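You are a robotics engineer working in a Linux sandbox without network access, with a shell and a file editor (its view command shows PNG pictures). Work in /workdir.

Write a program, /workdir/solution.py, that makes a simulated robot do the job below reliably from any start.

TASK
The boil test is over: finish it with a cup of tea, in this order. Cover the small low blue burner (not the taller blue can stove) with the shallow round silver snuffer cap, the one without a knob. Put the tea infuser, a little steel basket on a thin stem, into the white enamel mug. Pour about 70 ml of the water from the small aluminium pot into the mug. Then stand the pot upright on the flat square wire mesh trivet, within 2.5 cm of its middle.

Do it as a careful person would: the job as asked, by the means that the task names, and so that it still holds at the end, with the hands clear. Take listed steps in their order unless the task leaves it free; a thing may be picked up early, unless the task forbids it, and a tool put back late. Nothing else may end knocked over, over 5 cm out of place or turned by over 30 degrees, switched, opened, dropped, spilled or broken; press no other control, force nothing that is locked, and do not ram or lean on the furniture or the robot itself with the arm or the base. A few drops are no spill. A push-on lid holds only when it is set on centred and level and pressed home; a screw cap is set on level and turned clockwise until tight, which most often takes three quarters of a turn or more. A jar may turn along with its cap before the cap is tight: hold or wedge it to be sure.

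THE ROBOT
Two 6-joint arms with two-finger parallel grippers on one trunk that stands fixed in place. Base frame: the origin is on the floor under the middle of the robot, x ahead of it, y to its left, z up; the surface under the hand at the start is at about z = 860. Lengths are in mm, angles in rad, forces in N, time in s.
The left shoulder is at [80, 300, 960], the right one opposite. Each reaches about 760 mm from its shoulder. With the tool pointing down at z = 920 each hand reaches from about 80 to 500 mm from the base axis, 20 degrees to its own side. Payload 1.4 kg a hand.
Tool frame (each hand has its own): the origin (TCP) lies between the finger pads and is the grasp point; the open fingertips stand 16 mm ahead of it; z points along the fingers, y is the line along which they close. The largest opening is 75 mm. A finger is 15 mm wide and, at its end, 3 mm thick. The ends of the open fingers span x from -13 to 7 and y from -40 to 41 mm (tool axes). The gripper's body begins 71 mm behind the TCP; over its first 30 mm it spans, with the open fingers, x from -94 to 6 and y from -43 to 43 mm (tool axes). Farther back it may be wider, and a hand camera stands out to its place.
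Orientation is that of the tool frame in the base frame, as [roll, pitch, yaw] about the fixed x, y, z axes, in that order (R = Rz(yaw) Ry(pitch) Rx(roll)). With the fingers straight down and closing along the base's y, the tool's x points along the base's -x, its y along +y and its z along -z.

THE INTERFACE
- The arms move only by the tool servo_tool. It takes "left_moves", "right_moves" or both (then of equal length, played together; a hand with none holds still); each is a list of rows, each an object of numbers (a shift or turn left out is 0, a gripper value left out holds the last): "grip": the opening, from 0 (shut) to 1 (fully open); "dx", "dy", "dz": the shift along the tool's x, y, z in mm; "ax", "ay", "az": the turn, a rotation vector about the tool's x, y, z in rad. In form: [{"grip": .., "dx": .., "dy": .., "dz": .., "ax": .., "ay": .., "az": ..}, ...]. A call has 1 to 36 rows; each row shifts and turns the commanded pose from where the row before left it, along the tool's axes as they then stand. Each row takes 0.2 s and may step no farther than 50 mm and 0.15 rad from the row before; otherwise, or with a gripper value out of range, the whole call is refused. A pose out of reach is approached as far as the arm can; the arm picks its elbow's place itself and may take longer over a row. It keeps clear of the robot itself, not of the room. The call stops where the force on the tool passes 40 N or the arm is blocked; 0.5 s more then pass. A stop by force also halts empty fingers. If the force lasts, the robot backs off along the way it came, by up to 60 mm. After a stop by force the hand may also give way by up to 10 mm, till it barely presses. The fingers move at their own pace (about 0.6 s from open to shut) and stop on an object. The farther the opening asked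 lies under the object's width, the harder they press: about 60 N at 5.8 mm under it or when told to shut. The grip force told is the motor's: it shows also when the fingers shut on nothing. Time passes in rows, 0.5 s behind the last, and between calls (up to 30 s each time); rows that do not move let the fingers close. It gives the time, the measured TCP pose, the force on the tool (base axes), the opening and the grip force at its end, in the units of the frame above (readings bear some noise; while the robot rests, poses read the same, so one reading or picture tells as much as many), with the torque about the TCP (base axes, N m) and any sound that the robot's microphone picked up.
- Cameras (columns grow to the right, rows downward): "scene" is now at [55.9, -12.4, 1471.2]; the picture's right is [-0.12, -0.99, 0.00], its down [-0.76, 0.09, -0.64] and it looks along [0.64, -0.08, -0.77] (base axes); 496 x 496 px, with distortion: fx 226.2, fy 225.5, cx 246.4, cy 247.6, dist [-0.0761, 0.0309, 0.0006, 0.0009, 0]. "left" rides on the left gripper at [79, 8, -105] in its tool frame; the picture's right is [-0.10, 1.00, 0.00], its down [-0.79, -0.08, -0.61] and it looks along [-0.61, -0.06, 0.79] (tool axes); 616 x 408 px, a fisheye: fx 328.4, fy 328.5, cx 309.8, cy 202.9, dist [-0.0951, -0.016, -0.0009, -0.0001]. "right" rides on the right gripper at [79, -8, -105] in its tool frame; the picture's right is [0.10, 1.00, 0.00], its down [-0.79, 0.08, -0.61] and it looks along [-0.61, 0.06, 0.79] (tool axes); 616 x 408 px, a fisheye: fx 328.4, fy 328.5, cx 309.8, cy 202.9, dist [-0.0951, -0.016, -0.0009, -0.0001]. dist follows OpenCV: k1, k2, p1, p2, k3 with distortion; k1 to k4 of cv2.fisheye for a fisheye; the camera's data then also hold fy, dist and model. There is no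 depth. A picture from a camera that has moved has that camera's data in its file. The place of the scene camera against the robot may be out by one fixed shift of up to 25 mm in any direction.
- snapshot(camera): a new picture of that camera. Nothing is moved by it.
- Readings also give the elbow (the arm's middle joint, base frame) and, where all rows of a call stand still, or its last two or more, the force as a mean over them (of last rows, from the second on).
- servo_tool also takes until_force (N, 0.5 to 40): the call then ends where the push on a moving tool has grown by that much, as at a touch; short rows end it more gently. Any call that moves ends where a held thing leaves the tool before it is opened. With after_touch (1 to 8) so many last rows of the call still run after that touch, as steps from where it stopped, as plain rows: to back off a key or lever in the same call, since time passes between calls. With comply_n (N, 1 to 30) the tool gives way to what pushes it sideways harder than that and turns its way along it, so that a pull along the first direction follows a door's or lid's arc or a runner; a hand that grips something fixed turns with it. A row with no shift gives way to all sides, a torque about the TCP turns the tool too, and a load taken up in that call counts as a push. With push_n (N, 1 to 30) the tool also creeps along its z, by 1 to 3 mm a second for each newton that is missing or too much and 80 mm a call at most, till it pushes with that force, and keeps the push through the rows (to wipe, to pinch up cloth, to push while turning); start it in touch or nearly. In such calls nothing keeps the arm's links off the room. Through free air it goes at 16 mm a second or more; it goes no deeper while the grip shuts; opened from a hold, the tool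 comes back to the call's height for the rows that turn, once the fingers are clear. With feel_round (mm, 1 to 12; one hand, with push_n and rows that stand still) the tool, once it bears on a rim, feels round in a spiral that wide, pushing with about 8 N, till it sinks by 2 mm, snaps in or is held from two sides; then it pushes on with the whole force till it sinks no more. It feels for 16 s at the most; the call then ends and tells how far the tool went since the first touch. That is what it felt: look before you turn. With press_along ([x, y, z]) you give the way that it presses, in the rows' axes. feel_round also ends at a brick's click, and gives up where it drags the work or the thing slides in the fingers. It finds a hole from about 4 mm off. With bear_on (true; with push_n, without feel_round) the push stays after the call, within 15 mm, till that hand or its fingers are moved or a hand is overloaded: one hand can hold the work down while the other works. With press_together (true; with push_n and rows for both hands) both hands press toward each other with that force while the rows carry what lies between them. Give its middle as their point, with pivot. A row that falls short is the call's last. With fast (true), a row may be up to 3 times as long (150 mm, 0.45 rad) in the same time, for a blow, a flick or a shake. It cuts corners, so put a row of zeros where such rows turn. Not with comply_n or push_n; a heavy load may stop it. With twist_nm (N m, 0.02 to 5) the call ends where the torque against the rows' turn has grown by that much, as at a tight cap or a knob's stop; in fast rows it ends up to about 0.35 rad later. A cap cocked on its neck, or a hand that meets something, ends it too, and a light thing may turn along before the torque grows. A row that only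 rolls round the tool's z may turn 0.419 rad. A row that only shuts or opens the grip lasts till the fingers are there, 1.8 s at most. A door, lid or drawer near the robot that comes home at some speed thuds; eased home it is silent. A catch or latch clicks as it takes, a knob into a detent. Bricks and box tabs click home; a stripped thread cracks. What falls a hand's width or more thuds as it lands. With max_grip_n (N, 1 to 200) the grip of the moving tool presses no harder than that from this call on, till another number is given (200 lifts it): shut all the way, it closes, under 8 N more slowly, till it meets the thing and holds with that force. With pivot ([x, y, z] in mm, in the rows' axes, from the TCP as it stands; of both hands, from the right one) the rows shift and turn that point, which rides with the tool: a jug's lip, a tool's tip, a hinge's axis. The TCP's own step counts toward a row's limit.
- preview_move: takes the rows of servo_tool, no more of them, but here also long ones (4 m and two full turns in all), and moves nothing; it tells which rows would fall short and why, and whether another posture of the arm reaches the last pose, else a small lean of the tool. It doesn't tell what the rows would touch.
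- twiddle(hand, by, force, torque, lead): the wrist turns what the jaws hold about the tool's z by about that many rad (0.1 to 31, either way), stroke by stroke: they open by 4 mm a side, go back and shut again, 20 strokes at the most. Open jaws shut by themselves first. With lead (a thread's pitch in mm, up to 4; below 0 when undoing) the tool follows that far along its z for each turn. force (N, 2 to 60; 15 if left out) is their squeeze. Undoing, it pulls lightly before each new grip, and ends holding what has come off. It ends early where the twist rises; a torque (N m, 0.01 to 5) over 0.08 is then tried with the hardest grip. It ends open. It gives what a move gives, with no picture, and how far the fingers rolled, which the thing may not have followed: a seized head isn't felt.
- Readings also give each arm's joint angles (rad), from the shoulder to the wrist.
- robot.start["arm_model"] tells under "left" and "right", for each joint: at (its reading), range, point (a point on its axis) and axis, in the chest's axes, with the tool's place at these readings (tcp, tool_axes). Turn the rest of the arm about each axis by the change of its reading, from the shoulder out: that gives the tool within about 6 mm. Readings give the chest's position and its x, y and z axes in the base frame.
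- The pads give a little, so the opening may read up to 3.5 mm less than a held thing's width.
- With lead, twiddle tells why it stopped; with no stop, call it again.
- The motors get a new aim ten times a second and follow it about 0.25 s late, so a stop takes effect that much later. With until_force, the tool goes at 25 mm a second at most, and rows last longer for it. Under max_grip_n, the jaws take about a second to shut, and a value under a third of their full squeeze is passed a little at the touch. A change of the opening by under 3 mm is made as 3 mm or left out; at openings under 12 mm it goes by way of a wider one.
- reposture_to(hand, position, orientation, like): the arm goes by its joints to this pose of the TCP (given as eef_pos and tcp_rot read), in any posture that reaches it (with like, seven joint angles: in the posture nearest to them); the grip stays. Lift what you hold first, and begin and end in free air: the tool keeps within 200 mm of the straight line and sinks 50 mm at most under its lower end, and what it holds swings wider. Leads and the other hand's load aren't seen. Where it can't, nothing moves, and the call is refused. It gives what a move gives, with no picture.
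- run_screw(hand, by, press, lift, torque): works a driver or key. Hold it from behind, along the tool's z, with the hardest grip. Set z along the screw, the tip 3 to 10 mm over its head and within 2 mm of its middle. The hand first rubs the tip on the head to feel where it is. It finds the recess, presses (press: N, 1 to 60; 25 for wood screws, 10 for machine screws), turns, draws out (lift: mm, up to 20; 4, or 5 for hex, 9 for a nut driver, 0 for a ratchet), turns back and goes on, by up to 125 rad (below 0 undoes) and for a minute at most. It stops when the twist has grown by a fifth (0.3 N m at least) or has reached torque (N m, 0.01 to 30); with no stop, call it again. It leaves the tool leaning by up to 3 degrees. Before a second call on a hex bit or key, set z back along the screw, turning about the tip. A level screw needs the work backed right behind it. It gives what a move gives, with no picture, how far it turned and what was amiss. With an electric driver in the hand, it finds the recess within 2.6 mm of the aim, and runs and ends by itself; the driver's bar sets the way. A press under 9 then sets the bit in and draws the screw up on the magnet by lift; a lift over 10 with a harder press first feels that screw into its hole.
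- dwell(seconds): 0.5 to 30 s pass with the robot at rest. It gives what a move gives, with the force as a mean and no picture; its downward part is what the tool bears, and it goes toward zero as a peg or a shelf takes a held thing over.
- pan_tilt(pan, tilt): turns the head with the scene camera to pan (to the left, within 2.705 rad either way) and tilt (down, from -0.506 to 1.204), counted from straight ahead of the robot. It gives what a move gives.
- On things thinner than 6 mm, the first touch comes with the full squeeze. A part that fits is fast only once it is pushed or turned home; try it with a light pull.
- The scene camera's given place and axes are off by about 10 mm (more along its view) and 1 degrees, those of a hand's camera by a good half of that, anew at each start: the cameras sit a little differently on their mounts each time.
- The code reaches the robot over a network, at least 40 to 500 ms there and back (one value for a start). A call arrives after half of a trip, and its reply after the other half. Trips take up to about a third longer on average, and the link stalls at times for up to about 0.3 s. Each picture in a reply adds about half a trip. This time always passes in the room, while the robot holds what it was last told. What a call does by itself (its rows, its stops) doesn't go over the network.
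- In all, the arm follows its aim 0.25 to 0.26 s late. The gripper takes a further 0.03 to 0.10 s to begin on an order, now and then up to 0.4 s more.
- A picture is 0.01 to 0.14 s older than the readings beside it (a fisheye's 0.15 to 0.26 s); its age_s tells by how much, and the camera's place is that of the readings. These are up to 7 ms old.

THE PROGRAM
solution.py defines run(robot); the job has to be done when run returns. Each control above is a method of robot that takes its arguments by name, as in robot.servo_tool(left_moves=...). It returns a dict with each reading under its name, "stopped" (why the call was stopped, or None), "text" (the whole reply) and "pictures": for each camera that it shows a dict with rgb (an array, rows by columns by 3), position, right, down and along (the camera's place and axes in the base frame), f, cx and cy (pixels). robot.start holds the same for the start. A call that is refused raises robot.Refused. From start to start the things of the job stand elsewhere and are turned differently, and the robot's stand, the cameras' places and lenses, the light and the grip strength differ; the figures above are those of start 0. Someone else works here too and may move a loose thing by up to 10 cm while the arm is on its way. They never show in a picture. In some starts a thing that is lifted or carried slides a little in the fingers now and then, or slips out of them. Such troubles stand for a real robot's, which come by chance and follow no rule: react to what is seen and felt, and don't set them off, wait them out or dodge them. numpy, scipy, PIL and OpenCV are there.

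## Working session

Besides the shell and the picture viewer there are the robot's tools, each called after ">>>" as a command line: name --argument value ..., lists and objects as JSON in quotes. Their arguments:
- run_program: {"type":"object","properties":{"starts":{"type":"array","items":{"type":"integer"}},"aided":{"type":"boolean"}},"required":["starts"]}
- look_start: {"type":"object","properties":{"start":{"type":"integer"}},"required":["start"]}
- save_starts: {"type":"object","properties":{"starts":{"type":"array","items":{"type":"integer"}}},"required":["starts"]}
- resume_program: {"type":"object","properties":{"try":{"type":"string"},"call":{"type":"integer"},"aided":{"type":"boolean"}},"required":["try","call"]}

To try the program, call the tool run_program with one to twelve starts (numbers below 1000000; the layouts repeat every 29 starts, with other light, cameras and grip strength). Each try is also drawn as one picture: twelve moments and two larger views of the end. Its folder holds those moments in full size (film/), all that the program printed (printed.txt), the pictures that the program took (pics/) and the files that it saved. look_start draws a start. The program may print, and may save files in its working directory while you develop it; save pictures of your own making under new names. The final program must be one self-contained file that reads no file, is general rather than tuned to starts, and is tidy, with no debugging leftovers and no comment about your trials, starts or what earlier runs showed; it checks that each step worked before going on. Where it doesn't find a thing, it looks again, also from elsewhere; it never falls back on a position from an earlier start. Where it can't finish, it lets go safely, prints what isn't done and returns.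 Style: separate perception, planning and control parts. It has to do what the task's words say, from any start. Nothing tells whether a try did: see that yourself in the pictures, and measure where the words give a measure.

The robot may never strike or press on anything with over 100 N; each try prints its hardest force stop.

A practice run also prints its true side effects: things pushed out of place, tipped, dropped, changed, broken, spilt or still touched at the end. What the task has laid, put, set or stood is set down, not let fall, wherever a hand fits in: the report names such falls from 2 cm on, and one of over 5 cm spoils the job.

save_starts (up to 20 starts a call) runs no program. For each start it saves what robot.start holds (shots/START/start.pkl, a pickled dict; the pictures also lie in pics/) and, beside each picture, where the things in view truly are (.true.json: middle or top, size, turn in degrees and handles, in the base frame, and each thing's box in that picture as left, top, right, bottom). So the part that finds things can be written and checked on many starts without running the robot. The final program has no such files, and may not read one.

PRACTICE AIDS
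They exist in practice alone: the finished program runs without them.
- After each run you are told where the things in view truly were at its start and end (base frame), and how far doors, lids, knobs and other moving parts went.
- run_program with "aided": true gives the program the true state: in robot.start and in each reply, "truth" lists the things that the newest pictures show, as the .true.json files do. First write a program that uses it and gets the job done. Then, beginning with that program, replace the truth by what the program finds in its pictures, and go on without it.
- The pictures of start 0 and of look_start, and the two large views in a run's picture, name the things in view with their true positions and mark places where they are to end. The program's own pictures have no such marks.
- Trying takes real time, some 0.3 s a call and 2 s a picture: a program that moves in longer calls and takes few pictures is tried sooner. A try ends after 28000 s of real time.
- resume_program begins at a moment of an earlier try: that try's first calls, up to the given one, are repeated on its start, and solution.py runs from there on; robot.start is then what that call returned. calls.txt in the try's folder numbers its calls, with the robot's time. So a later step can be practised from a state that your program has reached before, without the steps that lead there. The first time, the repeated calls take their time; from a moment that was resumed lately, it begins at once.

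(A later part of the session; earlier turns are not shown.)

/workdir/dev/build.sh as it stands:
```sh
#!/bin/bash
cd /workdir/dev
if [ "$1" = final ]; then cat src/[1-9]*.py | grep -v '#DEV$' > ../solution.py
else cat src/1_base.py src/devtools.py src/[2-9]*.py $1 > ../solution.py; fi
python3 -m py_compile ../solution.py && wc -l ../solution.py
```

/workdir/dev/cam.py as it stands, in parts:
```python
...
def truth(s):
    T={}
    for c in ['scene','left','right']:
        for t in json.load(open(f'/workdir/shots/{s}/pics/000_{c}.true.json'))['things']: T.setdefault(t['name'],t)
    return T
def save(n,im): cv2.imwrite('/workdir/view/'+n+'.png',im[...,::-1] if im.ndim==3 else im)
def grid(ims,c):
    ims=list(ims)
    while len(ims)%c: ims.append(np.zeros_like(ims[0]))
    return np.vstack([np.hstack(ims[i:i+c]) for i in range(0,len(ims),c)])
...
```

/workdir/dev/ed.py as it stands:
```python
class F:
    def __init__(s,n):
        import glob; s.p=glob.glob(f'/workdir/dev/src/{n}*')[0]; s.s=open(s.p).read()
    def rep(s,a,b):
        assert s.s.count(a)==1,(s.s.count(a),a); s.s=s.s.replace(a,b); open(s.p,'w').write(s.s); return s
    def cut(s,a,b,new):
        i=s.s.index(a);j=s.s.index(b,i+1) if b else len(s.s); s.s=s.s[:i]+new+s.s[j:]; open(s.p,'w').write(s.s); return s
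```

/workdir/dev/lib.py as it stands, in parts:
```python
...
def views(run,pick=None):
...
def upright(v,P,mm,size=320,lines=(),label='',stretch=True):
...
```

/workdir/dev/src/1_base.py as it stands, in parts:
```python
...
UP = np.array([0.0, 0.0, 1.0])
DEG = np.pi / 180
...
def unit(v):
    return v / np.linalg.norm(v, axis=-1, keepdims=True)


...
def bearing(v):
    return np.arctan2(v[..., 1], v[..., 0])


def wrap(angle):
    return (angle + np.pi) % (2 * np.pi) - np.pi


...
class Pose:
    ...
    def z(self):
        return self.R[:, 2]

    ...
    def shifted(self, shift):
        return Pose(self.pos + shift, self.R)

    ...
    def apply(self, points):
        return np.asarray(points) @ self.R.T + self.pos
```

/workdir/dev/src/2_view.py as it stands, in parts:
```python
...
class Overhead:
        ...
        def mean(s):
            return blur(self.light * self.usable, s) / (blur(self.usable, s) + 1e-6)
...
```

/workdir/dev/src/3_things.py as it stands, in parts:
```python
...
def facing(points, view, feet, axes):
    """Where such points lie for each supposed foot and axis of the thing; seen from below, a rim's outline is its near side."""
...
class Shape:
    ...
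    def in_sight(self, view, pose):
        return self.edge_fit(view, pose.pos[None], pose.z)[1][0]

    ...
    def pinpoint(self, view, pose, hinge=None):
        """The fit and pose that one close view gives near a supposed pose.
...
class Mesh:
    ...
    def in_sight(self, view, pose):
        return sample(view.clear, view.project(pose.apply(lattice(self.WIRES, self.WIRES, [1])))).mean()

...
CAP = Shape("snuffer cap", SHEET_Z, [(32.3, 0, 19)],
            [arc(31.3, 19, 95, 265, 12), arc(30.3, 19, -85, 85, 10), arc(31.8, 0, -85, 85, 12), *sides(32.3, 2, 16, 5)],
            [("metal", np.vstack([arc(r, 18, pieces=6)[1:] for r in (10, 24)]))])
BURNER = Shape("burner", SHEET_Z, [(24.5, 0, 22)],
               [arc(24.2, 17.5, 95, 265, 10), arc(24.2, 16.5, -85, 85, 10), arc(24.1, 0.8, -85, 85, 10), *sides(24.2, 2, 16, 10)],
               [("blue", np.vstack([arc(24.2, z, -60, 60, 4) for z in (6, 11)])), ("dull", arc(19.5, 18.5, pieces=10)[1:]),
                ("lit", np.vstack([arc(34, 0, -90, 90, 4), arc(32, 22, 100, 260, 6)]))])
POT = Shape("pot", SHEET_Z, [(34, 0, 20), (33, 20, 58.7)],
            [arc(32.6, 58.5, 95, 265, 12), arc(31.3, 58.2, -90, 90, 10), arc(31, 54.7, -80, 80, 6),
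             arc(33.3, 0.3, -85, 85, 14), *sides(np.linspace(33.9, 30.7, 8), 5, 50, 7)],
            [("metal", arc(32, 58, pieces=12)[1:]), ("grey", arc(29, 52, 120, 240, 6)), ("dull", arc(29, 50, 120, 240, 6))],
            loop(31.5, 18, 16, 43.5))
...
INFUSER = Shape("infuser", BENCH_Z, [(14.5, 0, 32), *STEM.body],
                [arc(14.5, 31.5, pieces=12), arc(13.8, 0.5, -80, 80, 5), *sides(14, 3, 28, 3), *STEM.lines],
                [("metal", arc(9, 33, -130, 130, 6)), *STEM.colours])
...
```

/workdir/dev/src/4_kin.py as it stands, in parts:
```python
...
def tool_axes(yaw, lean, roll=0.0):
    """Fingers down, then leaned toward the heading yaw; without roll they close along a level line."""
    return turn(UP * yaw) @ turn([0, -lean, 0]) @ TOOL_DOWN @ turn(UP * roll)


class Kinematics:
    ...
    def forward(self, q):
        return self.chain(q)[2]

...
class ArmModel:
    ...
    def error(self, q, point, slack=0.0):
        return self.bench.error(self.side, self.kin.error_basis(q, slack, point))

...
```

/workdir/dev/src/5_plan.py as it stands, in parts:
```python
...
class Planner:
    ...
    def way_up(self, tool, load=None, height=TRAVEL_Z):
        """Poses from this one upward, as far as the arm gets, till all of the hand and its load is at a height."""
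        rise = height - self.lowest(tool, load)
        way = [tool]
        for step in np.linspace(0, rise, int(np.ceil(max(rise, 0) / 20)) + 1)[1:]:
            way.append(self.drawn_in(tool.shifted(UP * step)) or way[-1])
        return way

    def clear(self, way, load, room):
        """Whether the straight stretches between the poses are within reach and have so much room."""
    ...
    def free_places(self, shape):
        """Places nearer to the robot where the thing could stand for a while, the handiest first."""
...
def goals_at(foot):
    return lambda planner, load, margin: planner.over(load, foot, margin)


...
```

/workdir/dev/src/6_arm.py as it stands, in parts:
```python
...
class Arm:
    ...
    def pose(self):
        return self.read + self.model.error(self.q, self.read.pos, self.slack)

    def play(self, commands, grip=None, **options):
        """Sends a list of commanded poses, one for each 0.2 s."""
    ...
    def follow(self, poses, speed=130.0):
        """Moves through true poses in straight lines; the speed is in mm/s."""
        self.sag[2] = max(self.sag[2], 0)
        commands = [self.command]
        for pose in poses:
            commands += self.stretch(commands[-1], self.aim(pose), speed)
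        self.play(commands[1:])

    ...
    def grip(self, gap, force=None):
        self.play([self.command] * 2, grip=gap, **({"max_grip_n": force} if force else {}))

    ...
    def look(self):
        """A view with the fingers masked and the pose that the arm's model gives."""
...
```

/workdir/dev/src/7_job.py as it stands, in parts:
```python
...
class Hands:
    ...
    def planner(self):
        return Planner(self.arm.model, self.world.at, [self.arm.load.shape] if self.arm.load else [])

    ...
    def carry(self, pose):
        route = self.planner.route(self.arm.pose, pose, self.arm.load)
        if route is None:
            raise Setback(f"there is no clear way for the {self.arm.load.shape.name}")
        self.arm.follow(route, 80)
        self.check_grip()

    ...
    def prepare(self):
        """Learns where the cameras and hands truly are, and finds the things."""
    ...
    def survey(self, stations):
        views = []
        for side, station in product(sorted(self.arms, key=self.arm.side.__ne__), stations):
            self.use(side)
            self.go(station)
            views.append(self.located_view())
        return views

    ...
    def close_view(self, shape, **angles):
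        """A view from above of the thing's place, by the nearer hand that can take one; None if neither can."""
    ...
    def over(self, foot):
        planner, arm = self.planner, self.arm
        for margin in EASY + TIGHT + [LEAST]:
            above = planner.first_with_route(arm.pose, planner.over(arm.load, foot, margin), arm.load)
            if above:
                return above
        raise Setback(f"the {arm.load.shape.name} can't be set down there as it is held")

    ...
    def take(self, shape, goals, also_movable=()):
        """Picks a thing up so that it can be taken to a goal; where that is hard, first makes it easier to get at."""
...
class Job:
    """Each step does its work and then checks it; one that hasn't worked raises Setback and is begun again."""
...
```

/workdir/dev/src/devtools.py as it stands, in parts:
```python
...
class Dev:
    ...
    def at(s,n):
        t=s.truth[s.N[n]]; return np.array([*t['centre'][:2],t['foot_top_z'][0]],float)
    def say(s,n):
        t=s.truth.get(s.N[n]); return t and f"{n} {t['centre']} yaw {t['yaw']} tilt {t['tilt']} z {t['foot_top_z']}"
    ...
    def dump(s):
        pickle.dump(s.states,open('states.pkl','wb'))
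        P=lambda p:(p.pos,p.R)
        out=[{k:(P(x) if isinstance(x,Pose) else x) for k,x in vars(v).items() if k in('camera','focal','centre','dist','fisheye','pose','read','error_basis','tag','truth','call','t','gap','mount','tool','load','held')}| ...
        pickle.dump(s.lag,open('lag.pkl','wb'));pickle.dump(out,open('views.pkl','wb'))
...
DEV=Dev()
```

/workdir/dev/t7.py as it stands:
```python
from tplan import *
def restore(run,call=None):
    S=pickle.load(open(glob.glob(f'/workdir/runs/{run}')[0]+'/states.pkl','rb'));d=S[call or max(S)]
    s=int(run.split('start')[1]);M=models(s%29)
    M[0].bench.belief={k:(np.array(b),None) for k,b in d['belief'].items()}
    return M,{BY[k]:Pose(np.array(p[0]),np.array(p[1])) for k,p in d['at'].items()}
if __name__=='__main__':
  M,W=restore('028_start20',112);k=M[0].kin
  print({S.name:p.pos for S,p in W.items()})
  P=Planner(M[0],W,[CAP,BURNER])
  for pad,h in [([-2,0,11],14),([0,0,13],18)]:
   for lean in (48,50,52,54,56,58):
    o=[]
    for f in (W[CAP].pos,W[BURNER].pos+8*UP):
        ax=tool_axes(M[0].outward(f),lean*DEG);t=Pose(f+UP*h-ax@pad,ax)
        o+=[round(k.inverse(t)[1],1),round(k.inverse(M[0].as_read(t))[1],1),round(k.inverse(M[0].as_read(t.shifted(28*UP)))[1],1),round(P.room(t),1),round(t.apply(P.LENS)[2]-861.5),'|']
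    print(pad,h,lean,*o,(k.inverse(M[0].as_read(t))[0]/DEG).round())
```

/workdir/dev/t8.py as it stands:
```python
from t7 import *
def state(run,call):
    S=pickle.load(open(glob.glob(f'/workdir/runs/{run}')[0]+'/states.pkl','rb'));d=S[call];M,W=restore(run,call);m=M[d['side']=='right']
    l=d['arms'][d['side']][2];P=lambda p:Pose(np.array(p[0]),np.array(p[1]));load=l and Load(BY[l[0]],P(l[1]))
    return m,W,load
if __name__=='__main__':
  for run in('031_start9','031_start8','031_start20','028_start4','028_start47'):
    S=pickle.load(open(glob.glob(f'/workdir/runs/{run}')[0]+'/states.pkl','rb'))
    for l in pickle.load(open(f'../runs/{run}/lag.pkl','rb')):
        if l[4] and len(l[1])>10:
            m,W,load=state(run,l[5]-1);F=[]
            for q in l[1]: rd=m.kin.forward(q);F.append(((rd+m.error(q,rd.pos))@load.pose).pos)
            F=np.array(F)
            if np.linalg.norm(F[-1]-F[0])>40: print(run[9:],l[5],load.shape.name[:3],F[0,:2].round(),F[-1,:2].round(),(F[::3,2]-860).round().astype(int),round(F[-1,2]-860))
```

>>> run_program --starts '[8,10,22,16]' --aided true

```text
start 8: the program ran to its end; ended at 373 s after 176 calls; force stops 0; side effects: spilled 70 ml or g; something was spilt; picture: runs/032_start8/film.png
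truly, at the start (base frame, mm): silver snuffer cap middle [644.0, 91.0, 871.0], turned 91.0 degrees; small blue burner middle [610.0, -7.0, 873.0], turned 22.0 degrees; steel tea infuser middle [493.0, 218.0, 912.0], turned 159.0 degrees; enamel mug middle [423.0, -235.0, 900.0], turned -154.0 degrees; aluminium pot middle [757.0, -93.0, 891.0], turned 20.0 degrees; mesh trivet top top [495.0, -20.0, 862.0], turned -90.0 degrees; scale power button middle [669.0, -232.0, 876.0], slid to -0.0 (shut 0.0, open 2.0); scale tare button middle [693.0, -315.0, 876.0], slid to -0.0 (shut 0.0, open 2.0); black digital scale middle [736.0, -257.0, 869.0], turned -74.0 degrees; white bottle cap middle [740.0, -395.0, 867.0], turned -90.0 degrees; green long lighter middle [619.0, 413.0, 870.0], turned -86.0 degrees; square mesh trivet middle [495.0, -20.0, 861.0], turned -90.0 degrees; teaspoon middle [605.0, -550.0, 867.0], turned -87.0 degrees; aluminium heat sheet middle [694.0, -20.0, 861.0], turned -90.0 degrees; stopwatch start button middle [717.0, 442.0, 878.0], slid to -0.0 (shut 0.0, open 2.0); aluminium pot lid middle [745.0, 355.0, 870.0], turned -90.0 degrees
truly, at the end (base frame, mm): silver snuffer cap middle [644.0, 91.0, 871.0], turned 91.0 degrees; small blue burner middle [610.0, -7.0, 873.0], turned 22.0 degrees; steel tea infuser middle [493.0, 218.0, 912.0], turned 159.0 degrees; enamel mug middle [423.0, -235.0, 900.0], turned -154.0 degrees; aluminium pot middle [491.0, -17.0, 891.0], turned 47.0 degrees; mesh trivet top top [495.0, -20.0, 862.0], turned -90.0 degrees; lighter trigger middle [617.0, 440.0, 881.0], slid to -0.0 (shut 0.0, open 3.0); scale power button middle [669.0, -232.0, 876.0], slid to -0.0 (shut 0.0, open 2.0); teaspoon middle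 [605.0, -550.0, 867.0], turned -87.0 degrees; green long lighter middle [619.0, 413.0, 870.0], turned -86.0 degrees; scale tare button middle [693.0, -315.0, 876.0], slid to -0.0 (shut 0.0, open 2.0); square mesh trivet middle [495.0, -20.0, 861.0], turned -90.0 degrees; white bottle cap middle [740.0, -395.0, 867.0], turned -90.0 degrees; black digital scale middle [736.0, -257.0, 869.0], turned -74.0 degrees
truly, parts that move: scale power button slides from 0 (shut) to 2 (open) mm: -0 at the start, -0 to -0 on the way, -0 at the end; scale tare button slides from 0 (shut) to 2 (open) mm: -0 at the start, -0 to -0 on the way, -0 at the end; stopwatch start button slides from 0 (shut) to 2 (open) mm: -0 at the start, -0 to -0 on the way, -0 at the end; lighter trigger slides from 0 (shut) to 3 (open) mm: -0 at the start, -0 to -0 on the way, -0 at the end; stopwatch reset button slides from 0 (shut) to 2 (open) mm: -0 at the start, -0 to -0 on the way, -0 at the end; thermometer power button slides from 0 (shut) to 2 (open) mm: -0 at the start, -0 to -0 on the way, -0 at the end; thermometer unit button slides from 0 (shut) to 2 (open) mm: -0 at the start, -0 to -0 on the way, -0 at the end; kit bin lid turns from 0 (shut) to 110 (open) degrees: -0 at the start, -0 to -0 on the way, -0 at the end

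start 10: the program ran to its end; ended at 306 s after 150 calls; force stops 0; side effects: spilled 69 ml or g; something was spilt; picture: runs/032_start10/film.png
truly, at the start (base frame, mm): silver snuffer cap middle [625.0, 161.0, 871.0], turned 47.0 degrees; small blue burner middle [647.0, 68.0, 873.0], turned 74.0 degrees; steel tea infuser middle [558.0, 241.0, 912.0], turned 31.0 degrees; enamel mug middle [495.0, -218.0, 900.0], turned 172.0 degrees; aluminium pot middle [615.0, -22.0, 891.0], turned 77.0 degrees; mesh trivet top top [495.0, 30.0, 862.0], turned -90.0 degrees; square mesh trivet middle [495.0, 30.0, 861.0], turned -90.0 degrees; lighter trigger middle [617.0, 490.0, 881.0], slid to -0.0 (shut 0.0, open 3.0); green long lighter middle [619.0, 463.0, 870.0], turned -86.0 degrees; aluminium pot lid middle [745.0, 405.0, 870.0], turned -90.0 degrees; teaspoon middle [605.0, -500.0, 867.0], turned -87.0 degrees; scale power button middle [669.0, -182.0, 876.0], slid to -0.0 (shut 0.0, open 2.0); aluminium heat sheet middle [694.0, 30.0, 861.0], turned -90.0 degrees; scale tare button middle [693.0, -265.0, 876.0], slid to -0.0 (shut 0.0, open 2.0); stopwatch reset button middle [722.0, 515.0, 878.0], slid to -0.0 (shut 0.0, open 2.0); grey stopwatch middle [735.0, 500.0, 868.0], turned -102.0 degrees
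truly, at the end (base frame, mm): silver snuffer cap middle [625.0, 161.0, 871.0], turned 47.0 degrees; small blue burner middle [647.0, 68.0, 873.0], turned 74.0 degrees; steel tea infuser middle [558.0, 241.0, 912.0], turned 31.0 degrees; enamel mug middle [495.0, -218.0, 900.0], turned 172.0 degrees; aluminium pot middle [493.0, 32.0, 891.0], turned 89.0 degrees; mesh trivet top top [495.0, 30.0, 862.0], turned -90.0 degrees; green long lighter middle [619.0, 463.0, 870.0], turned -86.0 degrees; square mesh trivet middle [495.0, 30.0, 861.0], turned -90.0 degrees; scale power button middle [669.0, -182.0, 876.0], slid to -0.0 (shut 0.0, open 2.0); scale tare button middle [693.0, -265.0, 876.0], slid to -0.0 (shut 0.0, open 2.0); teaspoon middle [605.0, -500.0, 867.0], turned -87.0 degrees; white bottle cap middle [740.0, -345.0, 867.0], turned -90.0 degrees; black digital scale middle [736.0, -207.0, 869.0], turned -74.0 degrees
truly, parts that move: lighter trigger slides from 0 (shut) to 3 (open) mm: -0 at the start, -0 to -0 on the way, -0 at the end; scale power button slides from 0 (shut) to 2 (open) mm: -0 at the start, -0 to -0 on the way, -0 at the end; scale tare button slides from 0 (shut) to 2 (open) mm: -0 at the start, -0 to -0 on the way, -0 at the end; stopwatch reset button slides from 0 (shut) to 2 (open) mm: -0 at the start, -0 to -0 on the way, -0 at the end; stopwatch start button slides from 0 (shut) to 2 (open) mm: -0 at the start, -0 to -0 on the way, -0 at the end; thermometer unit button slides from 0 (shut) to 2 (open) mm: -0 at the start, -0 to -0 on the way, -0 at the end; thermometer power button slides from 0 (shut) to 2 (open) mm: -0 at the start, -0 to -0 on the way, -0 at the end

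start 22: the program ran to its end; ended at 326 s after 149 calls; force stops 0; side effects: spilled 61 ml or g; something was spilt; picture: runs/032_start22/film.png
truly, at the start (base frame, mm): silver snuffer cap middle [654.0, 182.0, 871.0], turned 54.0 degrees; small blue burner middle [642.0, 92.0, 873.0], turned -96.0 degrees; steel tea infuser middle [481.0, 157.0, 912.0], turned 77.0 degrees; enamel mug middle [421.0, -77.0, 900.0], turned 78.0 degrees; aluminium pot middle [669.0, -54.0, 891.0], turned -23.0 degrees; mesh trivet top top [495.0, 30.0, 862.0], turned -90.0 degrees; square mesh trivet middle [495.0, 30.0, 861.0], turned -90.0 degrees; scale power button middle [669.0, -182.0, 876.0], slid to -0.0 (shut 0.0, open 2.0); scale tare button middle [693.0, -265.0, 876.0], slid to -0.0 (shut 0.0, open 2.0); green long lighter middle [619.0, 463.0, 870.0], turned -86.0 degrees; teaspoon middle [605.0, -500.0, 867.0], turned -87.0 degrees; white bottle cap middle [740.0, -345.0, 867.0], turned -90.0 degrees; black digital scale middle [736.0, -207.0, 869.0], turned -74.0 degrees; aluminium pot lid middle [745.0, 405.0, 870.0], turned -90.0 degrees; stopwatch start button middle [717.0, 492.0, 878.0], slid to -0.0 (shut 0.0, open 2.0); stopwatch reset button middle [722.0, 515.0, 878.0], slid to -0.0 (shut 0.0, open 2.0)
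truly, at the end (base frame, mm): silver snuffer cap middle [654.0, 182.0, 871.0], turned 54.0 degrees; small blue burner middle [642.0, 92.0, 873.0], turned -96.0 degrees; steel tea infuser middle [481.0, 157.0, 912.0], turned 77.0 degrees; enamel mug middle [421.0, -77.0, 900.0], turned 78.0 degrees; aluminium pot middle [505.0, 24.0, 891.0], turned -116.0 degrees; mesh trivet top top [494.0, 30.0, 862.0], turned -90.0 degrees; lighter trigger middle [617.0, 490.0, 881.0], slid to -0.0 (shut 0.0, open 3.0); green long lighter middle [619.0, 463.0, 870.0], turned -86.0 degrees; scale power button middle [669.0, -182.0, 876.0], slid to -0.0 (shut 0.0, open 2.0); square mesh trivet middle [494.0, 30.0, 861.0], turned -90.0 degrees; teaspoon middle [605.0, -500.0, 867.0], turned -87.0 degrees; scale tare button middle [693.0, -265.0, 876.0], slid to -0.0 (shut 0.0, open 2.0); white bottle cap middle [740.0, -345.0, 867.0], turned -90.0 degrees; black digital scale middle [736.0, -207.0, 869.0], turned -74.0 degrees
truly, parts that move: scale power button slides from 0 (shut) to 2 (open) mm: -0 at the start, -0 to -0 on the way, -0 at the end; scale tare button slides from 0 (shut) to 2 (open) mm: -0 at the start, -0 to -0 on the way, -0 at the end; stopwatch start button slides from 0 (shut) to 2 (open) mm: -0 at the start, -0 to -0 on the way, -0 at the end; stopwatch reset button slides from 0 (shut) to 2 (open) mm: -0 at the start, -0 to -0 on the way, -0 at the end; lighter trigger slides from 0 (shut) to 3 (open) mm: -0 at the start, -0 to -0 on the way, -0 at the end; thermometer unit button slides from 0 (shut) to 2 (open) mm: -0 at the start, -0 to -0 on the way, -0 at the end; thermometer power button slides from 0 (shut) to 2 (open) mm: -0 at the start, -0 to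 -0 on the way, -0 at the end

start 16: the program ran to its end; ended at 314 s after 144 calls; force stops 0; side effects: spilled 75 ml or g; something was spilt; picture: runs/032_start16/film.png
truly, at the start (base frame, mm): silver snuffer cap middle [649.0, 166.0, 871.0], turned 80.0 degrees; small blue burner middle [615.0, 61.0, 873.0], turned -170.0 degrees; steel tea infuser middle [549.0, 176.0, 912.0], turned 80.0 degrees; enamel mug middle [367.0, -210.0, 900.0], turned -156.0 degrees; aluminium pot middle [704.0, -54.0, 891.0], turned 56.0 degrees; mesh trivet top top [495.0, 30.0, 862.0], turned -90.0 degrees; scale tare button middle [693.0, -265.0, 876.0], slid to -0.0 (shut 0.0, open 2.0); scale power button middle [669.0, -182.0, 876.0], slid to -0.0 (shut 0.0, open 2.0); teaspoon middle [605.0, -500.0, 867.0], turned -87.0 degrees; white bottle cap middle [740.0, -345.0, 867.0], turned -90.0 degrees; black digital scale middle [736.0, -207.0, 869.0], turned -74.0 degrees; square mesh trivet middle [495.0, 30.0, 861.0], turned -90.0 degrees; green long lighter middle [619.0, 463.0, 870.0], turned -86.0 degrees; thermometer power button middle [847.0, -385.0, 888.0], slid to -0.0 (shut 0.0, open 2.0); aluminium pot lid middle [745.0, 405.0, 870.0], turned -90.0 degrees; dark weighing dish middle [853.0, -181.0, 875.0], turned -90.0 degrees
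truly, at the end (base frame, mm): silver snuffer cap middle [649.0, 166.0, 871.0], turned 80.0 degrees; small blue burner middle [615.0, 61.0, 873.0], turned -170.0 degrees; steel tea infuser middle [549.0, 176.0, 912.0], turned 80.0 degrees; enamel mug middle [367.0, -210.0, 900.0], turned -156.0 degrees; aluminium pot middle [490.0, 30.0, 891.0], turned 73.0 degrees; mesh trivet top top [495.0, 30.0, 862.0], turned -90.0 degrees; teaspoon middle [605.0, -500.0, 867.0], turned -87.0 degrees; lighter trigger middle [617.0, 490.0, 881.0], slid to -0.0 (shut 0.0, open 3.0); green long lighter middle [619.0, 463.0, 870.0], turned -86.0 degrees; scale power button middle [669.0, -182.0, 876.0], slid to -0.0 (shut 0.0, open 2.0); scale tare button middle [693.0, -265.0, 876.0], slid to -0.0 (shut 0.0, open 2.0); square mesh trivet middle [495.0, 30.0, 861.0], turned -90.0 degrees; white bottle cap middle [740.0, -345.0, 867.0], turned -90.0 degrees; black digital scale middle [736.0, -207.0, 869.0], turned -74.0 degrees
truly, parts that move: scale tare button slides from 0 (shut) to 2 (open) mm: -0 at the start, -0 to -0 on the way, -0 at the end; scale power button slides from 0 (shut) to 2 (open) mm: -0 at the start, -0 to -0 on the way, -0 at the end; thermometer power button slides from 0 (shut) to 2 (open) mm: -0 at the start, -0 to -0 on the way, -0 at the end; lighter trigger slides from 0 (shut) to 3 (open) mm: -0 at the start, -0 to -0 on the way, -0 at the end; stopwatch start button slides from 0 (shut) to 2 (open) mm: -0 at the start, -0 to -0 on the way, -0 at the end; stopwatch reset button slides from 0 (shut) to 2 (open) mm: -0 at the start, -0 to -0 on the way, -0 at the end; thermometer unit button slides from 0 (shut) to 2 (open) mm: -0 at the start, -0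 to -0 on the way, -0 at the end
```

```bash
cd /workdir/dev; python3 sm.py 032 | sed 's/np.float64//g'; grep -h CAM ../runs/032*/log.txt | sed 's/np.float64//g; s/[()]//g'
```

```text
## 032_start10 search 0.68 0.75 0.68 0.62 0.58 0.75 unlocated 0 mount 0.97 0.93
  CAM [600. -420. 940.] [(24,(24.8),(27.4)),(21,(22.7),(25.3)),(18 w3 [102. 97. 99.] pot c71 right l48 s0 (24,24,2) r.61 pour c103 35.1 76.9 way -71 hand -27 w4 [38. 47. 43. 39.] END tri 0.70 [0 -4] [2.85 1.77 2.] POURED 59 USE 534 MB 54 s cpu 306 s 150 calls
## 032_start16 search 0.60 0.71 0.80 0.59 0.66 0.83 unlocated 0 mount 0.99 0.95
  CAM [600. -420. 940.] [(24,(26.1),(21.2)),(21,(22.8),(17.9)),(18 w3 [92. 88. 85.] pot c71 right l60 s0 (24,24,22) r.63 v17L.37 pour c99 39.3 85.1 way -67 hand -23 w3 [27. 32. 28.] END tri 0.74 [0 0] [1.45 -2.22 2.] POURED 58 USE 552 MB 50 s cpu 314 s 144 calls
## 032_start22 search 0.60 0.69 0.77 0.53 0.65 0.85 unlocated 0 mount 0.98 0.99
  CAM [520. -420. 940.] [(24,(24.8),(24.0)),(21,(21.9),(21.1)),(18 w3 [100. 102. 102.] pot c71 right l62 s40 (13,24,28) r.60 pour c98 34.3 75.8 way -40 hand -7 w3 [32. 34. 38.] END tri 0.76 [-2 0] [6.01 -1.89 2.] POURED 68 USE 549 MB 51 s cpu 325 s 149 calls
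## 032_start8 search 0.64 0.64 0.75 0.65 0.59 0.85 unlocated 0 mount 0.92 0.99
  CAM [600. -420. 940.] [(24,(25.2),(26.2)),(21,(21.8),(22.8)),(18 w3 [99. 89. 100.] shift pot [700. -120. 860.] pot c72 right l70 s0 (13,14,49) r.56 pot c104 right l60 s-25 (24,24,26) r.56 pour c130 34.9 76.7 way -60 hand -16 w3 [41. 46. 45.] END tri 0.66 [0 0] [-1.21 -0.5 2.] POURED 53 USE 549 MB 56 s cpu 372 s 176 calls
CAM [ 600. -420.  940.] [24, 24.8, 27.4, 21, 22.7, 25.3, 18, 18.7, 21.2, 15, 16.3, 18.9, 12, 12.8, 15.4, 9, 12.7, 15.3, 6, 12.6, 15.3, 3, 12.6, 15.2, 0, 12.5, 15.3]
CAM [ 600. -420.  940.] [24, 26.1, 21.2, 21, 22.8, 17.9, 18, 20.5, 15.5, 15, 20.2, 15.2, 12, 19.8, 14.8, 9, 20.1, 15.0, 6, 20.1, 14.9, 3, 19.6, 14.5, 0, 20.1, 14.9]
CAM [ 520. -420.  940.] [24, 24.8, 24.0, 21, 21.9, 21.1, 18, 19.6, 18.9, 15, 17.3, 16.6, 12, 16.9, 16.3, 9, 16.6, 16.0, 6, 16.2, 15.7, 3, 15.9, 15.4, 0, 15.7, 15.3]
CAM [ 600. -420.  940.] [24, 25.2, 26.2, 21, 21.8, 22.8, 18, 19.0, 20.1, 15, 16.2, 17.2, 12, 15.3, 16.3, 9, 15.2, 16.2, 6, 15.1, 16.0, 3, 15.0, 15.9, 0, 15.2, 16.1]
```

```bash
cd /workdir/dev; cat > w4.py <<'E'
from t7 import *
OUT=[]
for run in '022_start11 022_start17 022_start25 028_start4 028_start47 031_start8 031_start9 031_start20 032_start8 032_start10 032_start16 032_start22'.split():
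    S=pickle.load(open(f'/workdir/runs/{run}/states.pkl','rb'))
    for v in views(run,lambda i,d:d['tag']=='pour ' and not d.get('load')):
        t=v.truth['pot'];d=S[min(v.call,max(S))]['at']['pot'];p=Pose(np.array(d[0]),np.eye(3))
        ray=v.pose.pos-p.apply(UP*30);el=np.arcsin(unit(ray)[2])/DEG
        if np.linalg.norm(ray)>330 or POT.in_sight(v,p)<.7: continue
        fit,q=POT.pinpoint(v,p)
        if fit<.45: continue
        v.run=run;v.q=q;v.el=el;v.rel=wrap(bearing(ray)-t['yaw']*DEG)/DEG;v.dist0=np.linalg.norm(ray);v.clear=v.clear.astype(np.float32);v.after=abs(t['centre'][0]-v.truth['trivet']['centre'][0])<30
        OUT.append(v)
pickle.dump(OUT,open('/tmp/pv.pkl','wb'))
L=sorted([v for v in OUT if v.el<15],key=lambda v:v.rel);print(len(OUT),[(round(v.rel),round(v.el)) for v in L])
L=L[::max(1,len(L)//8)][:8]
save('a',grid([upright(v,v.q.apply(UP*30),44,340,[facing(l,v,v.q.pos[None],UP) for l in POT.lines],f"{v.run[9:]} rel{v.rel:.0f} el{v.el:.0f}",False) for v in L],4))
E
python3 w4.py
```

```text
153 [(-106, 1), (-90, 5), (-30, 12), (-17, 7), (-10, 1), (-8, 4), (-6, 4), (-4, 5), (21, 3), (112, 8), (134, 2), (143, 14), (147, 8), (170, 5), (178, 1), (178, 2)]
```

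View /workdir/view/a.png

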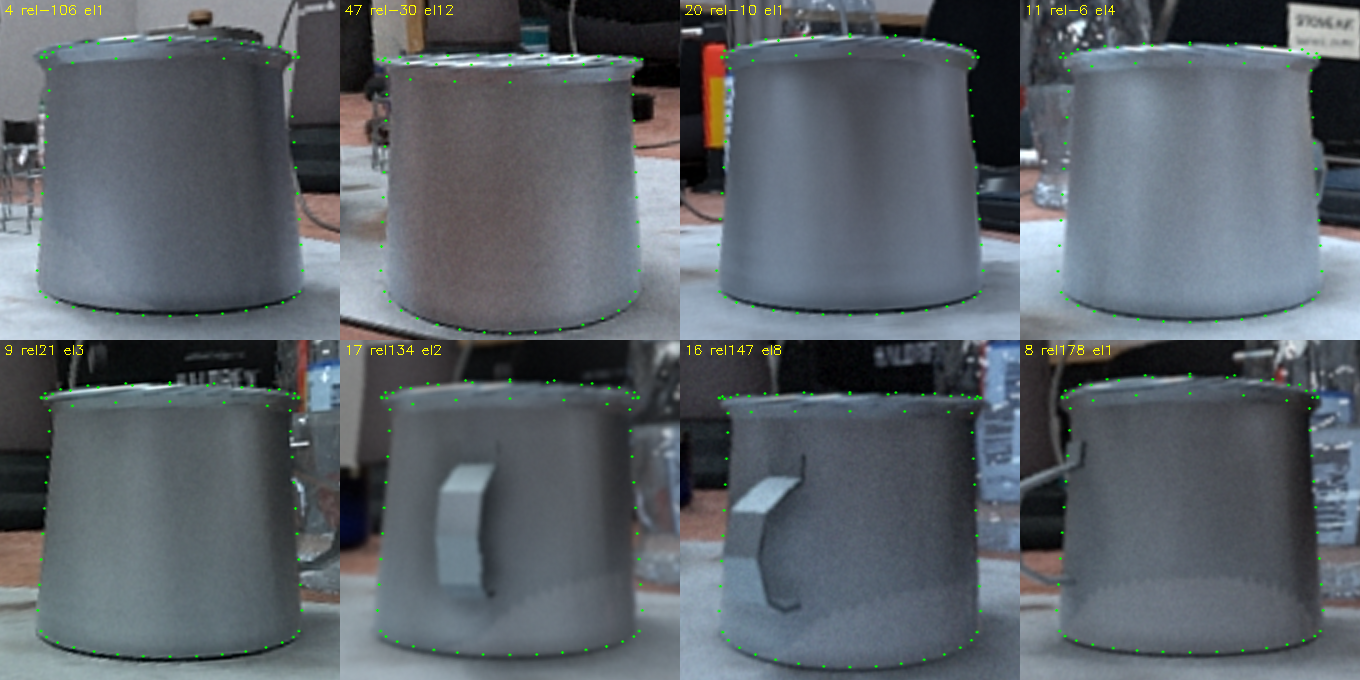

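```bash
cd /workdir/dev; for s in 22 10; do grep -B3 -A4 "^pour" ../runs/032_start$s/log.txt | cut -c1-150; done; cat > t13.py <<'E'
from t8 import *
for run in('032_start22','032_start10','032_start8','032_start16'):
    L=open(f'../runs/{run}/log.txt').read();c=int(L.split('pour c')[1].split()[0])
    l=[l for l in pickle.load(open(f'../runs/{run}/lag.pkl','rb')) if l[5]>c+2 and 20<len(l[1])<30 and np.allclose(l[1][-1],l[1][-3])][0]
    m,W,load=state(run,l[5]-1);Q=np.array(l[1]);T=[]
    for q in Q: rd=m.kin.forward(q);T.append(np.arccos(((rd+m.error(q,rd.pos))@load.pose).z[2])/DEG)
    i=int(np.argmax(T));print(run,np.round(T[:i+3]).astype(int),(Q[0]/DEG).round(),(Q[i]/DEG).round(),((Q[i]-Q[i-1])/DEG).round(1),((Q[i+1]-Q[i])/DEG).round(1))
    print('  ',open(f'../runs/{run}/calls.txt').read().split('\n')[l[5]-2:l[5]],len(Q)*.2+.5)
E
python3 t13.py
```

```text
   settle [-1.6  0.6  0.6] 0.8 sag 9.2
  v19 load 0.64 gap 62.2 [ 1.3  0.3 -0.6 -0.   2.3] vs truth [ 0.3 -1.2  0.5] tilt 3.0/1
  v19 
pour c98 34.3 75.8 way -40 hand -7
   settle -3.0 -2.3 [0.1 0.3 0.4] 0.4 sag 5.0
   settle 1.9 1.8 [-0.1  0.7  1. ] 0.1 sag 8.0
  v20 load 0.52 gap 62.1 [ 1.4  0.4 -0.5  0.   0. ] vs truth [-0.6  1.1  0.6] tilt 30.9/29
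   settle -0.9 6.2 [ 0.9 -0.2 -2.1] 0.4 sag 12.2
   settle -3.3 [ 0.8  1.2 -0.7] 0.7 sag 5.4
  v19 load 0.56 gap 62.6 [0. 0. 0. 0. 0.] vs truth [ 2.8 -1.1  1.9] tilt 0.5/1
  v19 
pour c103 35.1 76.9 way -71 hand -27
   settle [-0.7  0.2  0.3] 0.7 sag 5.4
   settle [-0.9  0.2 -1.1] 0.7 sag 5.4
  v20 load 0.63 gap 62.3 [-0.8  0.6  1.1  0.  -1.1] vs truth [ 3.5  1.2 -3.3] tilt 31.3/32
   settle -2.2 -2.3 [-0.4 -0.3 -0.5] 0.2 sag 1.7Traceback (most recent call last):
  File "/workdir/dev/t13.py", line 5, in <module>
    m,W,load=state(run,l[5]-1);Q=np.array(l[1]);T=[]
             ~~~~~^^^^^^^^^^^^
  File "/workdir/dev/t8.py", line 3, in state
    S=pickle.load(open(glob.glob(f'/workdir/runs/{run}')[0]+'/states.pkl','rb'));d=S[call];M,W=restore(run,call);m=M[d['side']=='right']
                                                                                               ~~~~~~~^^^^^^^^^^
  File "/workdir/dev/t7.py", line 6, in restore
    return M,{BY[k]:Pose(np.array(p[0]),np.array(p[1])) for k,p in d['at'].items()}
              ~~^^^
KeyError: "infuser's stem"
```

```bash
cd /workdir/dev; echo 'BY[STEM.name]=STEM' >> lib.py; python3 t13.py
```

```text
032_start22 [36 39 42 45 48 51 54 57 60 63 66 68 71 74 62 49] [-16. -14. 114.  41.  71.   6.] [-22.  19.  85.  77.  57.   2.] [-0.4  2.8 -2.4  2.8 -0.8 -0.6] [  1.5 -10.    7.9 -10.4   3.6   1.8]
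   ['106 231.5 s servo_tool', '107 236.8 s servo_tool'] 5.1000000000000005
032_start10 [38 41 44 47 50 53 56 59 62 65 68 71 74 77 65 52] [-16.  -4. 106.  54.  72.  27.] [-29.  19.  94.  73.  41.  20.] [-0.7  2.2 -1.2  2.1 -2.  -1.3] [ 2.7 -7.8  2.8 -6.3  8.5  3.7]
   ['107 221.0 s servo_tool', '108 226.2 s servo_tool'] 5.1000000000000005
032_start8 [37 40 43 46 49 52 55 58 61 64 67 70 73 76 64 51] [-26.  -3. 107.  45.  66.  12.] [-34.  26.  81.  78.  46.   7.] [-0.5  2.6 -2.3  2.9 -1.3 -0.9] [  1.7  -9.3   6.9 -10.1   5.4   2.5]
   ['137 288.1 s servo_tool', '138 293.5 s servo_tool'] 5.1000000000000005
032_start16 [42 45 48 51 54 57 60 63 65 68 71 74 77 80 83 85 73 60] [-22.  -9. 112.  43.  72.  19.] [-34.  21.  92.  71.  44.  12.] [-0.6  2.4 -1.6  2.4 -1.5 -1.1] [ 2.2 -8.9  4.8 -8.3  6.7  3.3]
   ['106 229.2 s servo_tool', '107 234.9 s servo_tool'] 5.5
```

```bash
cd /workdir/dev; python3 - <<'E'
from ed import F
F(3).rep('HEAD = 7.0','HEAD = 7.5')
f=F(7)
f.rep('70.0, 56.0','70.0, 45.0')
f.rep('''            agreeing = [volume for volume in volumes if abs(volume - np.median(volumes)) < 4]
            if len(volumes) > 2 and len(agreeing) > 1:''','''            agreeing = [(one + other) / 2 for one, other in combinations(volumes, 2) if abs(one - other) < 5]
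            if len(volumes) > 2 and agreeing:''')
f.rep('return np.mean(agreeing) if len(agreeing) > 1 else None','return max(agreeing, default=None)')
F(1).rep('import islice, product','import combinations, islice, product')
E
cat > x7.py <<'E'
def _run(robot):
    J=DEV.job=Job(robot);H=J.hands;H.prepare();W=J.world
    foot=H.planner.free_places(INFUSER)[0]
    H.take(INFUSER,goals_at(foot));arm=H.arm
    H.carry(H.over(foot));t=arm.pose
    DEV.tag='pivot'
    t2=Pose(t.pos*[1,1,0]+UP*1000,tool_axes(bearing(t.z),85*DEG));arm.follow([t2],60);arm.look();print('PIV',arm.gap,DEV.say('infuser'))
    try:
        for F in(6,3,2,1):
            arm.grip(0,F);arm.play([arm.command.shifted(s) for s in arm.JIGGLE]*2);arm.look();print('PIV',F,arm.gap,arm.reply[arm.side+'_grip_force'],DEV.say('infuser'))
        arm.follow([t],60);arm.look();print('PIV back',arm.gap,DEV.say('infuser'))
        arm.grip(0,25);arm.look();print('PIV back',arm.gap,DEV.say('infuser'))
        arm.play([arm.command.shifted(np.array([0,-16.*i,0])) for i in range(1,5)],grip=40)
    except Setback as e: print('PIV',e)
    arm.load=None;arm.grip(75);DEV.tag='lying';H.survey(H.OVERVIEWS);print('PIV dropped',DEV.say('infuser'))
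    W.at[INFUSER]=Pose(DEV.at('infuser')-UP*40,np.eye(3))
    for sw in(0,.5,-.5): H.close_view(INFUSER,swing=sw)
    print('PIV dropped',DEV.say('infuser'))
    for h in(45,100):
        H.take(CAP,goals_at(W.at[BURNER].pos+8*UP));arm=H.arm;arm.follow(H.planner.way_up(arm.pose,arm.load,860+h)[1:]);arm.load=None
        arm.play([arm.command.shifted(np.array([-10.*i,-10.*i,0])) for i in range(1,4)],grip=75);DEV.tag='cap';H.close_view(CAP);print('PIV dropped',DEV.say('cap'))
E
./build.sh x7.py
```

```text
1929 ../solution.py
```

>>> run_program --starts '[7,15]' --aided true

```text
start 7: the program ran to its end; ended at 307 s after 152 calls; force stops 0; side effects: none; picture: runs/033_start7/film.png
truly, at the start (base frame, mm): silver snuffer cap middle [655.0, 129.0, 871.0], turned -78.0 degrees; small blue burner middle [599.0, -30.0, 873.0], turned -144.0 degrees; steel tea infuser middle [364.0, 151.0, 912.0], turned -9.0 degrees; enamel mug middle [490.0, -170.0, 900.0], turned 95.0 degrees; aluminium pot middle [704.0, -106.0, 891.0], turned 130.0 degrees; mesh trivet top top [495.0, -20.0, 862.0], turned -90.0 degrees; lighter trigger middle [617.0, 440.0, 881.0], slid to -0.0 (shut 0.0, open 3.0); green long lighter middle [619.0, 413.0, 870.0], turned -86.0 degrees; square mesh trivet middle [495.0, -20.0, 861.0], turned -90.0 degrees; stopwatch start button middle [717.0, 442.0, 878.0], slid to -0.0 (shut 0.0, open 2.0); aluminium pot lid middle [745.0, 355.0, 870.0], turned -90.0 degrees; stopwatch reset button middle [722.0, 465.0, 878.0], slid to -0.0 (shut 0.0, open 2.0); grey stopwatch middle [735.0, 450.0, 868.0], turned -102.0 degrees; scale power button middle [669.0, -232.0, 876.0], slid to -0.0 (shut 0.0, open 2.0); scale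 tare button middle [693.0, -315.0, 876.0], slid to -0.0 (shut 0.0, open 2.0); small measuring cup middle [795.0, 255.0, 880.0], turned -70.0 degrees
truly, at the end (base frame, mm): silver snuffer cap middle [684.0, 123.0, 871.0], turned -64.0 degrees; small blue burner middle [599.0, -30.0, 873.0], turned -144.0 degrees; steel tea infuser middle [399.0, 6.0, 912.0], turned -24.0 degrees; enamel mug middle [490.0, -170.0, 900.0], turned 95.0 degrees; aluminium pot middle [704.0, -106.0, 891.0], turned 130.0 degrees; mesh trivet top top [495.0, -20.0, 862.0], turned -90.0 degrees; small mesh pot stand middle [739.0, 18.0, 880.0], turned -62.0 degrees; aluminium heat sheet middle [694.0, -20.0, 861.0], turned -90.0 degrees; flat brown burner middle [815.0, 85.0, 867.0], turned -30.0 degrees; small measuring cup middle [795.0, 255.0, 880.0], turned -70.0 degrees; square mesh trivet middle [495.0, -20.0, 861.0], turned -90.0 degrees; aluminium pot lid middle [745.0, 355.0, 870.0], turned -90.0 degrees; tall blue can stove middle [882.0, 116.0, 885.0], turned -78.0 degrees; alcohol fuel bottle middle [875.0, 335.0, 924.0], turned -75.0 degrees; green long lighter middle [619.0, 413.0, 870.0], turned -86.0 degrees; green fuel cap middle [875.0, 335.0, 984.0], turned -75.0 degrees
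truly, parts that move: lighter trigger slides from 0 (shut) to 3 (open) mm: -0 at the start, -0 to -0 on the way, -0 at the end; stopwatch start button slides from 0 (shut) to 2 (open) mm: -0 at the start, -0 to -0 on the way, -0 at the end; stopwatch reset button slides from 0 (shut) to 2 (open) mm: -0 at the start, -0 to -0 on the way, -0 at the end; scale power button slides from 0 (shut) to 2 (open) mm: -0 at the start, -0 to -0 on the way, -0 at the end; scale tare button slides from 0 (shut) to 2 (open) mm: -0 at the start, -0 to -0 on the way, -0 at the end
CRASH    ~~~~^^^^^^^^^^^^^^^
  File "solution.py", line 1928, in _run
    H.take(CAP,goals_at(W.at[BURNER].pos+8*UP));arm=H.arm;arm.follow(H.planner.way_up(arm.pose,arm.load,860+h)[1:]);arm.load=None
    ~~~~~~^^^^^^^^^^^^^^^^^^^^^^^^^^^^^^^^^^^^^
  File "solution.py", line 1737, in take
    self.pick(taken, *choice)
    ~~~~~~~~~^^^^^^^^^^^^^^^^
  File "solution.py", line 1652, in pick
    self.check_grip()
    ~~~~~~~~~~~~~~~^^
  File "solution.py", line 1607, in check_grip
    raise Setback(f"the {self.arm.load.shape.name} isn't in the hand")
<run_path>.Setback: the snuffer cap isn't in the hand

start 15: the program ran to its end; ended at 261 s after 139 calls; force stops 0; side effects: none; picture: runs/033_start15/film.png
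truly, at the start (base frame, mm): silver snuffer cap middle [611.0, 130.0, 871.0], turned -5.0 degrees; small blue burner middle [608.0, 26.0, 873.0], turned -170.0 degrees; steel tea infuser middle [439.0, 204.0, 912.0], turned 114.0 degrees; enamel mug middle [449.0, -183.0, 900.0], turned -1.0 degrees; aluminium pot middle [684.0, -92.0, 891.0], turned -123.0 degrees; mesh trivet top top [495.0, -20.0, 862.0], turned -90.0 degrees; green long lighter middle [619.0, 413.0, 870.0], turned -86.0 degrees; scale power button middle [669.0, -232.0, 876.0], slid to -0.0 (shut 0.0, open 2.0); scale tare button middle [693.0, -315.0, 876.0], slid to -0.0 (shut 0.0, open 2.0); square mesh trivet middle [495.0, -20.0, 861.0], turned -90.0 degrees; teaspoon middle [605.0, -550.0, 867.0], turned -87.0 degrees; black digital scale middle [736.0, -257.0, 869.0], turned -74.0 degrees; stopwatch start button middle [717.0, 442.0, 878.0], slid to -0.0 (shut 0.0, open 2.0); aluminium pot lid middle [745.0, 355.0, 870.0], turned -90.0 degrees; white bottle cap middle [740.0, -395.0, 867.0], turned -90.0 degrees; stopwatch reset button middle [722.0, 465.0, 878.0], slid to -0.0 (shut 0.0, open 2.0)
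truly, at the end (base frame, mm): silver snuffer cap middle [609.0, 129.0, 871.0], turned -5.0 degrees; small blue burner middle [608.0, 26.0, 873.0], turned -170.0 degrees; steel tea infuser middle [354.0, 70.0, 875.0], turned 37.0 degrees; enamel mug middle [449.0, -183.0, 900.0], turned -1.0 degrees; aluminium pot middle [684.0, -92.0, 891.0], turned -123.0 degrees; mesh trivet top top [495.0, -20.0, 862.0], turned -90.0 degrees; square mesh trivet middle [495.0, -20.0, 861.0], turned -90.0 degrees; aluminium heat sheet middle [694.0, -21.0, 861.0], turned -90.0 degrees; small mesh pot stand middle [739.0, 18.0, 880.0], turned -62.0 degrees; small measuring cup middle [795.0, 255.0, 880.0], turned -70.0 degrees; flat brown burner middle [815.0, 85.0, 867.0], turned -30.0 degrees; aluminium pot lid middle [745.0, 355.0, 870.0], turned -90.0 degrees; green long lighter middle [619.0, 413.0, 870.0], turned -86.0 degrees; tall blue can stove middle [882.0, 116.0, 885.0], turned -78.0 degrees; stopwatch start button middle [717.0, 442.0, 878.0], slid to -0.0 (shut 0.0, open 2.0); grey stopwatch middle [735.0, 450.0, 868.0], turned -102.0 degrees
truly, parts that move: scale power button slides from 0 (shut) to 2 (open) mm: -0 at the start, -0 to -0 on the way, -0 at the end; scale tare button slides from 0 (shut) to 2 (open) mm: -0 at the start, -0 to -0 on the way, -0 at the end; stopwatch start button slides from 0 (shut) to 2 (open) mm: -0 at the start, -0 to -0 on the way, -0 at the end; stopwatch reset button slides from 0 (shut) to 2 (open) mm: -0 at the start, -0 to -0 on the way, -0 at the end; lighter trigger slides from 0 (shut) to 3 (open) mm: -0 at the start, -0 to -0 on the way, -0 at the end
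CRASH ack (most recent call last):
  File "solution.py", line 169, in run
    try: main(s.wrap(robot))
         ~~~~^^^^^^^^^^^^^^^
  File "solution.py", line 1928, in _run
    H.take(CAP,goals_at(W.at[BURNER].pos+8*UP));arm=H.arm;arm.follow(H.planner.way_up(arm.pose,arm.load,860+h)[1:]);arm.load=None
    ~~~~~~^^^^^^^^^^^^^^^^^^^^^^^^^^^^^^^^^^^^^
  File "solution.py", line 1737, in take
    self.pick(taken, *choice)
    ~~~~~~~~~^^^^^^^^^^^^^^^^
  File "solution.py", line 1644, in pick
    raise Setback(f"the {shape.name} isn't where it was")
<run_path>.Setback: the snuffer cap isn't where it was
```

```bash
cd /workdir/dev; grep -h "PIV\|Error\|Trouble\|Setback\|^pick" ../runs/033*/log.txt | cut -c1-150
```

```text
pick infuser c46 left lean 28 swing 0 (24, 24, 0)
PIV 10.3 infuser [428.0, -20.0, 973.0] yaw 72.0 tilt 56 z [927.0, 1020.0]
PIV 6 10.3 21.3 infuser [429.0, -20.0, 971.0] yaw 73.0 tilt 56 z [924.0, 1018.0]
PIV 3 10.3 21.4 infuser [429.0, -20.0, 971.0] yaw 73.0 tilt 55 z [924.0, 1017.0]
PIV 2 10.3 21.4 infuser [428.0, -20.0, 970.0] yaw 73.0 tilt 55 z [923.0, 1017.0]
PIV 1 10.3 21.7 infuser [429.0, -20.0, 970.0] yaw 73.0 tilt 55 z [923.0, 1017.0]
PIV back 10.3 infuser [397.0, 10.0, 1002.0] yaw 88.0 tilt 1 z [949.0, 1054.0]
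PIV back 10.3 infuser [397.0, 10.0, 1002.0] yaw 88.0 tilt 1 z [949.0, 1054.0]
PIV dropped infuser [354.0, 70.0, 875.0] yaw 37.0 tilt 89 z [854.0, 897.0]
PIV dropped infuser [354.0, 70.0, 875.0] yaw 37.0 tilt 89 z [854.0, 897.0]
pick snuffer cap c111 left lean 44 swing 0 (24, 24, 6)
PIV dropped cap [609.0, 129.0, 871.0] yaw -5.0 tilt 0 z [862.0, 881.0]
pick snuffer cap c134 left lean 42 swing -0 (24, 24, 4)
    raise Setback(f"the {shape.name} isn't where it was")
<run_path>.Setback: the snuffer cap isn't where it was
pick infuser c46 left lean 28 swing 0 (24, 24, 0)
PIV 10.1 infuser [425.0, -23.0, 975.0] yaw -14.0 tilt 56 z [931.0, 1019.0]
PIV 6 10.1 30.9 infuser [426.0, -23.0, 974.0] yaw -14.0 tilt 56 z [929.0, 1018.0]
PIV 3 10.1 31.0 infuser [426.0, -23.0, 973.0] yaw -14.0 tilt 56 z [929.0, 1017.0]
PIV 2 10.1 30.4 infuser [426.0, -23.0, 974.0] yaw -14.0 tilt 56 z [930.0, 1018.0]
PIV 1 10.1 30.3 infuser [426.0, -22.0, 972.0] yaw -14.0 tilt 56 z [927.0, 1016.0]
PIV back 10.1 infuser [399.0, 5.0, 1000.0] yaw -24.0 tilt 0 z [947.0, 1053.0]
PIV back 10.1 infuser [399.0, 5.0, 1000.0] yaw -24.0 tilt 0 z [947.0, 1053.0]
PIV dropped infuser [399.0, 6.0, 912.0] yaw -24.0 tilt 0 z [860.0, 965.0]
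PIV dropped infuser [399.0, 6.0, 912.0] yaw -24.0 tilt 0 z [860.0, 965.0]
pick snuffer cap c112 left lean 46 swing 0 (24, 24, 8)
PIV dropped cap [655.0, 128.0, 871.0] yaw -79.0 tilt 0 z [862.0, 881.0]
pick snuffer cap c136 left lean 44 swing -0 (24, 24, 6)
    raise Setback(f"the {self.arm.load.shape.name} isn't in the hand")
<run_path>.Setback: the snuffer cap isn't in the hand
```

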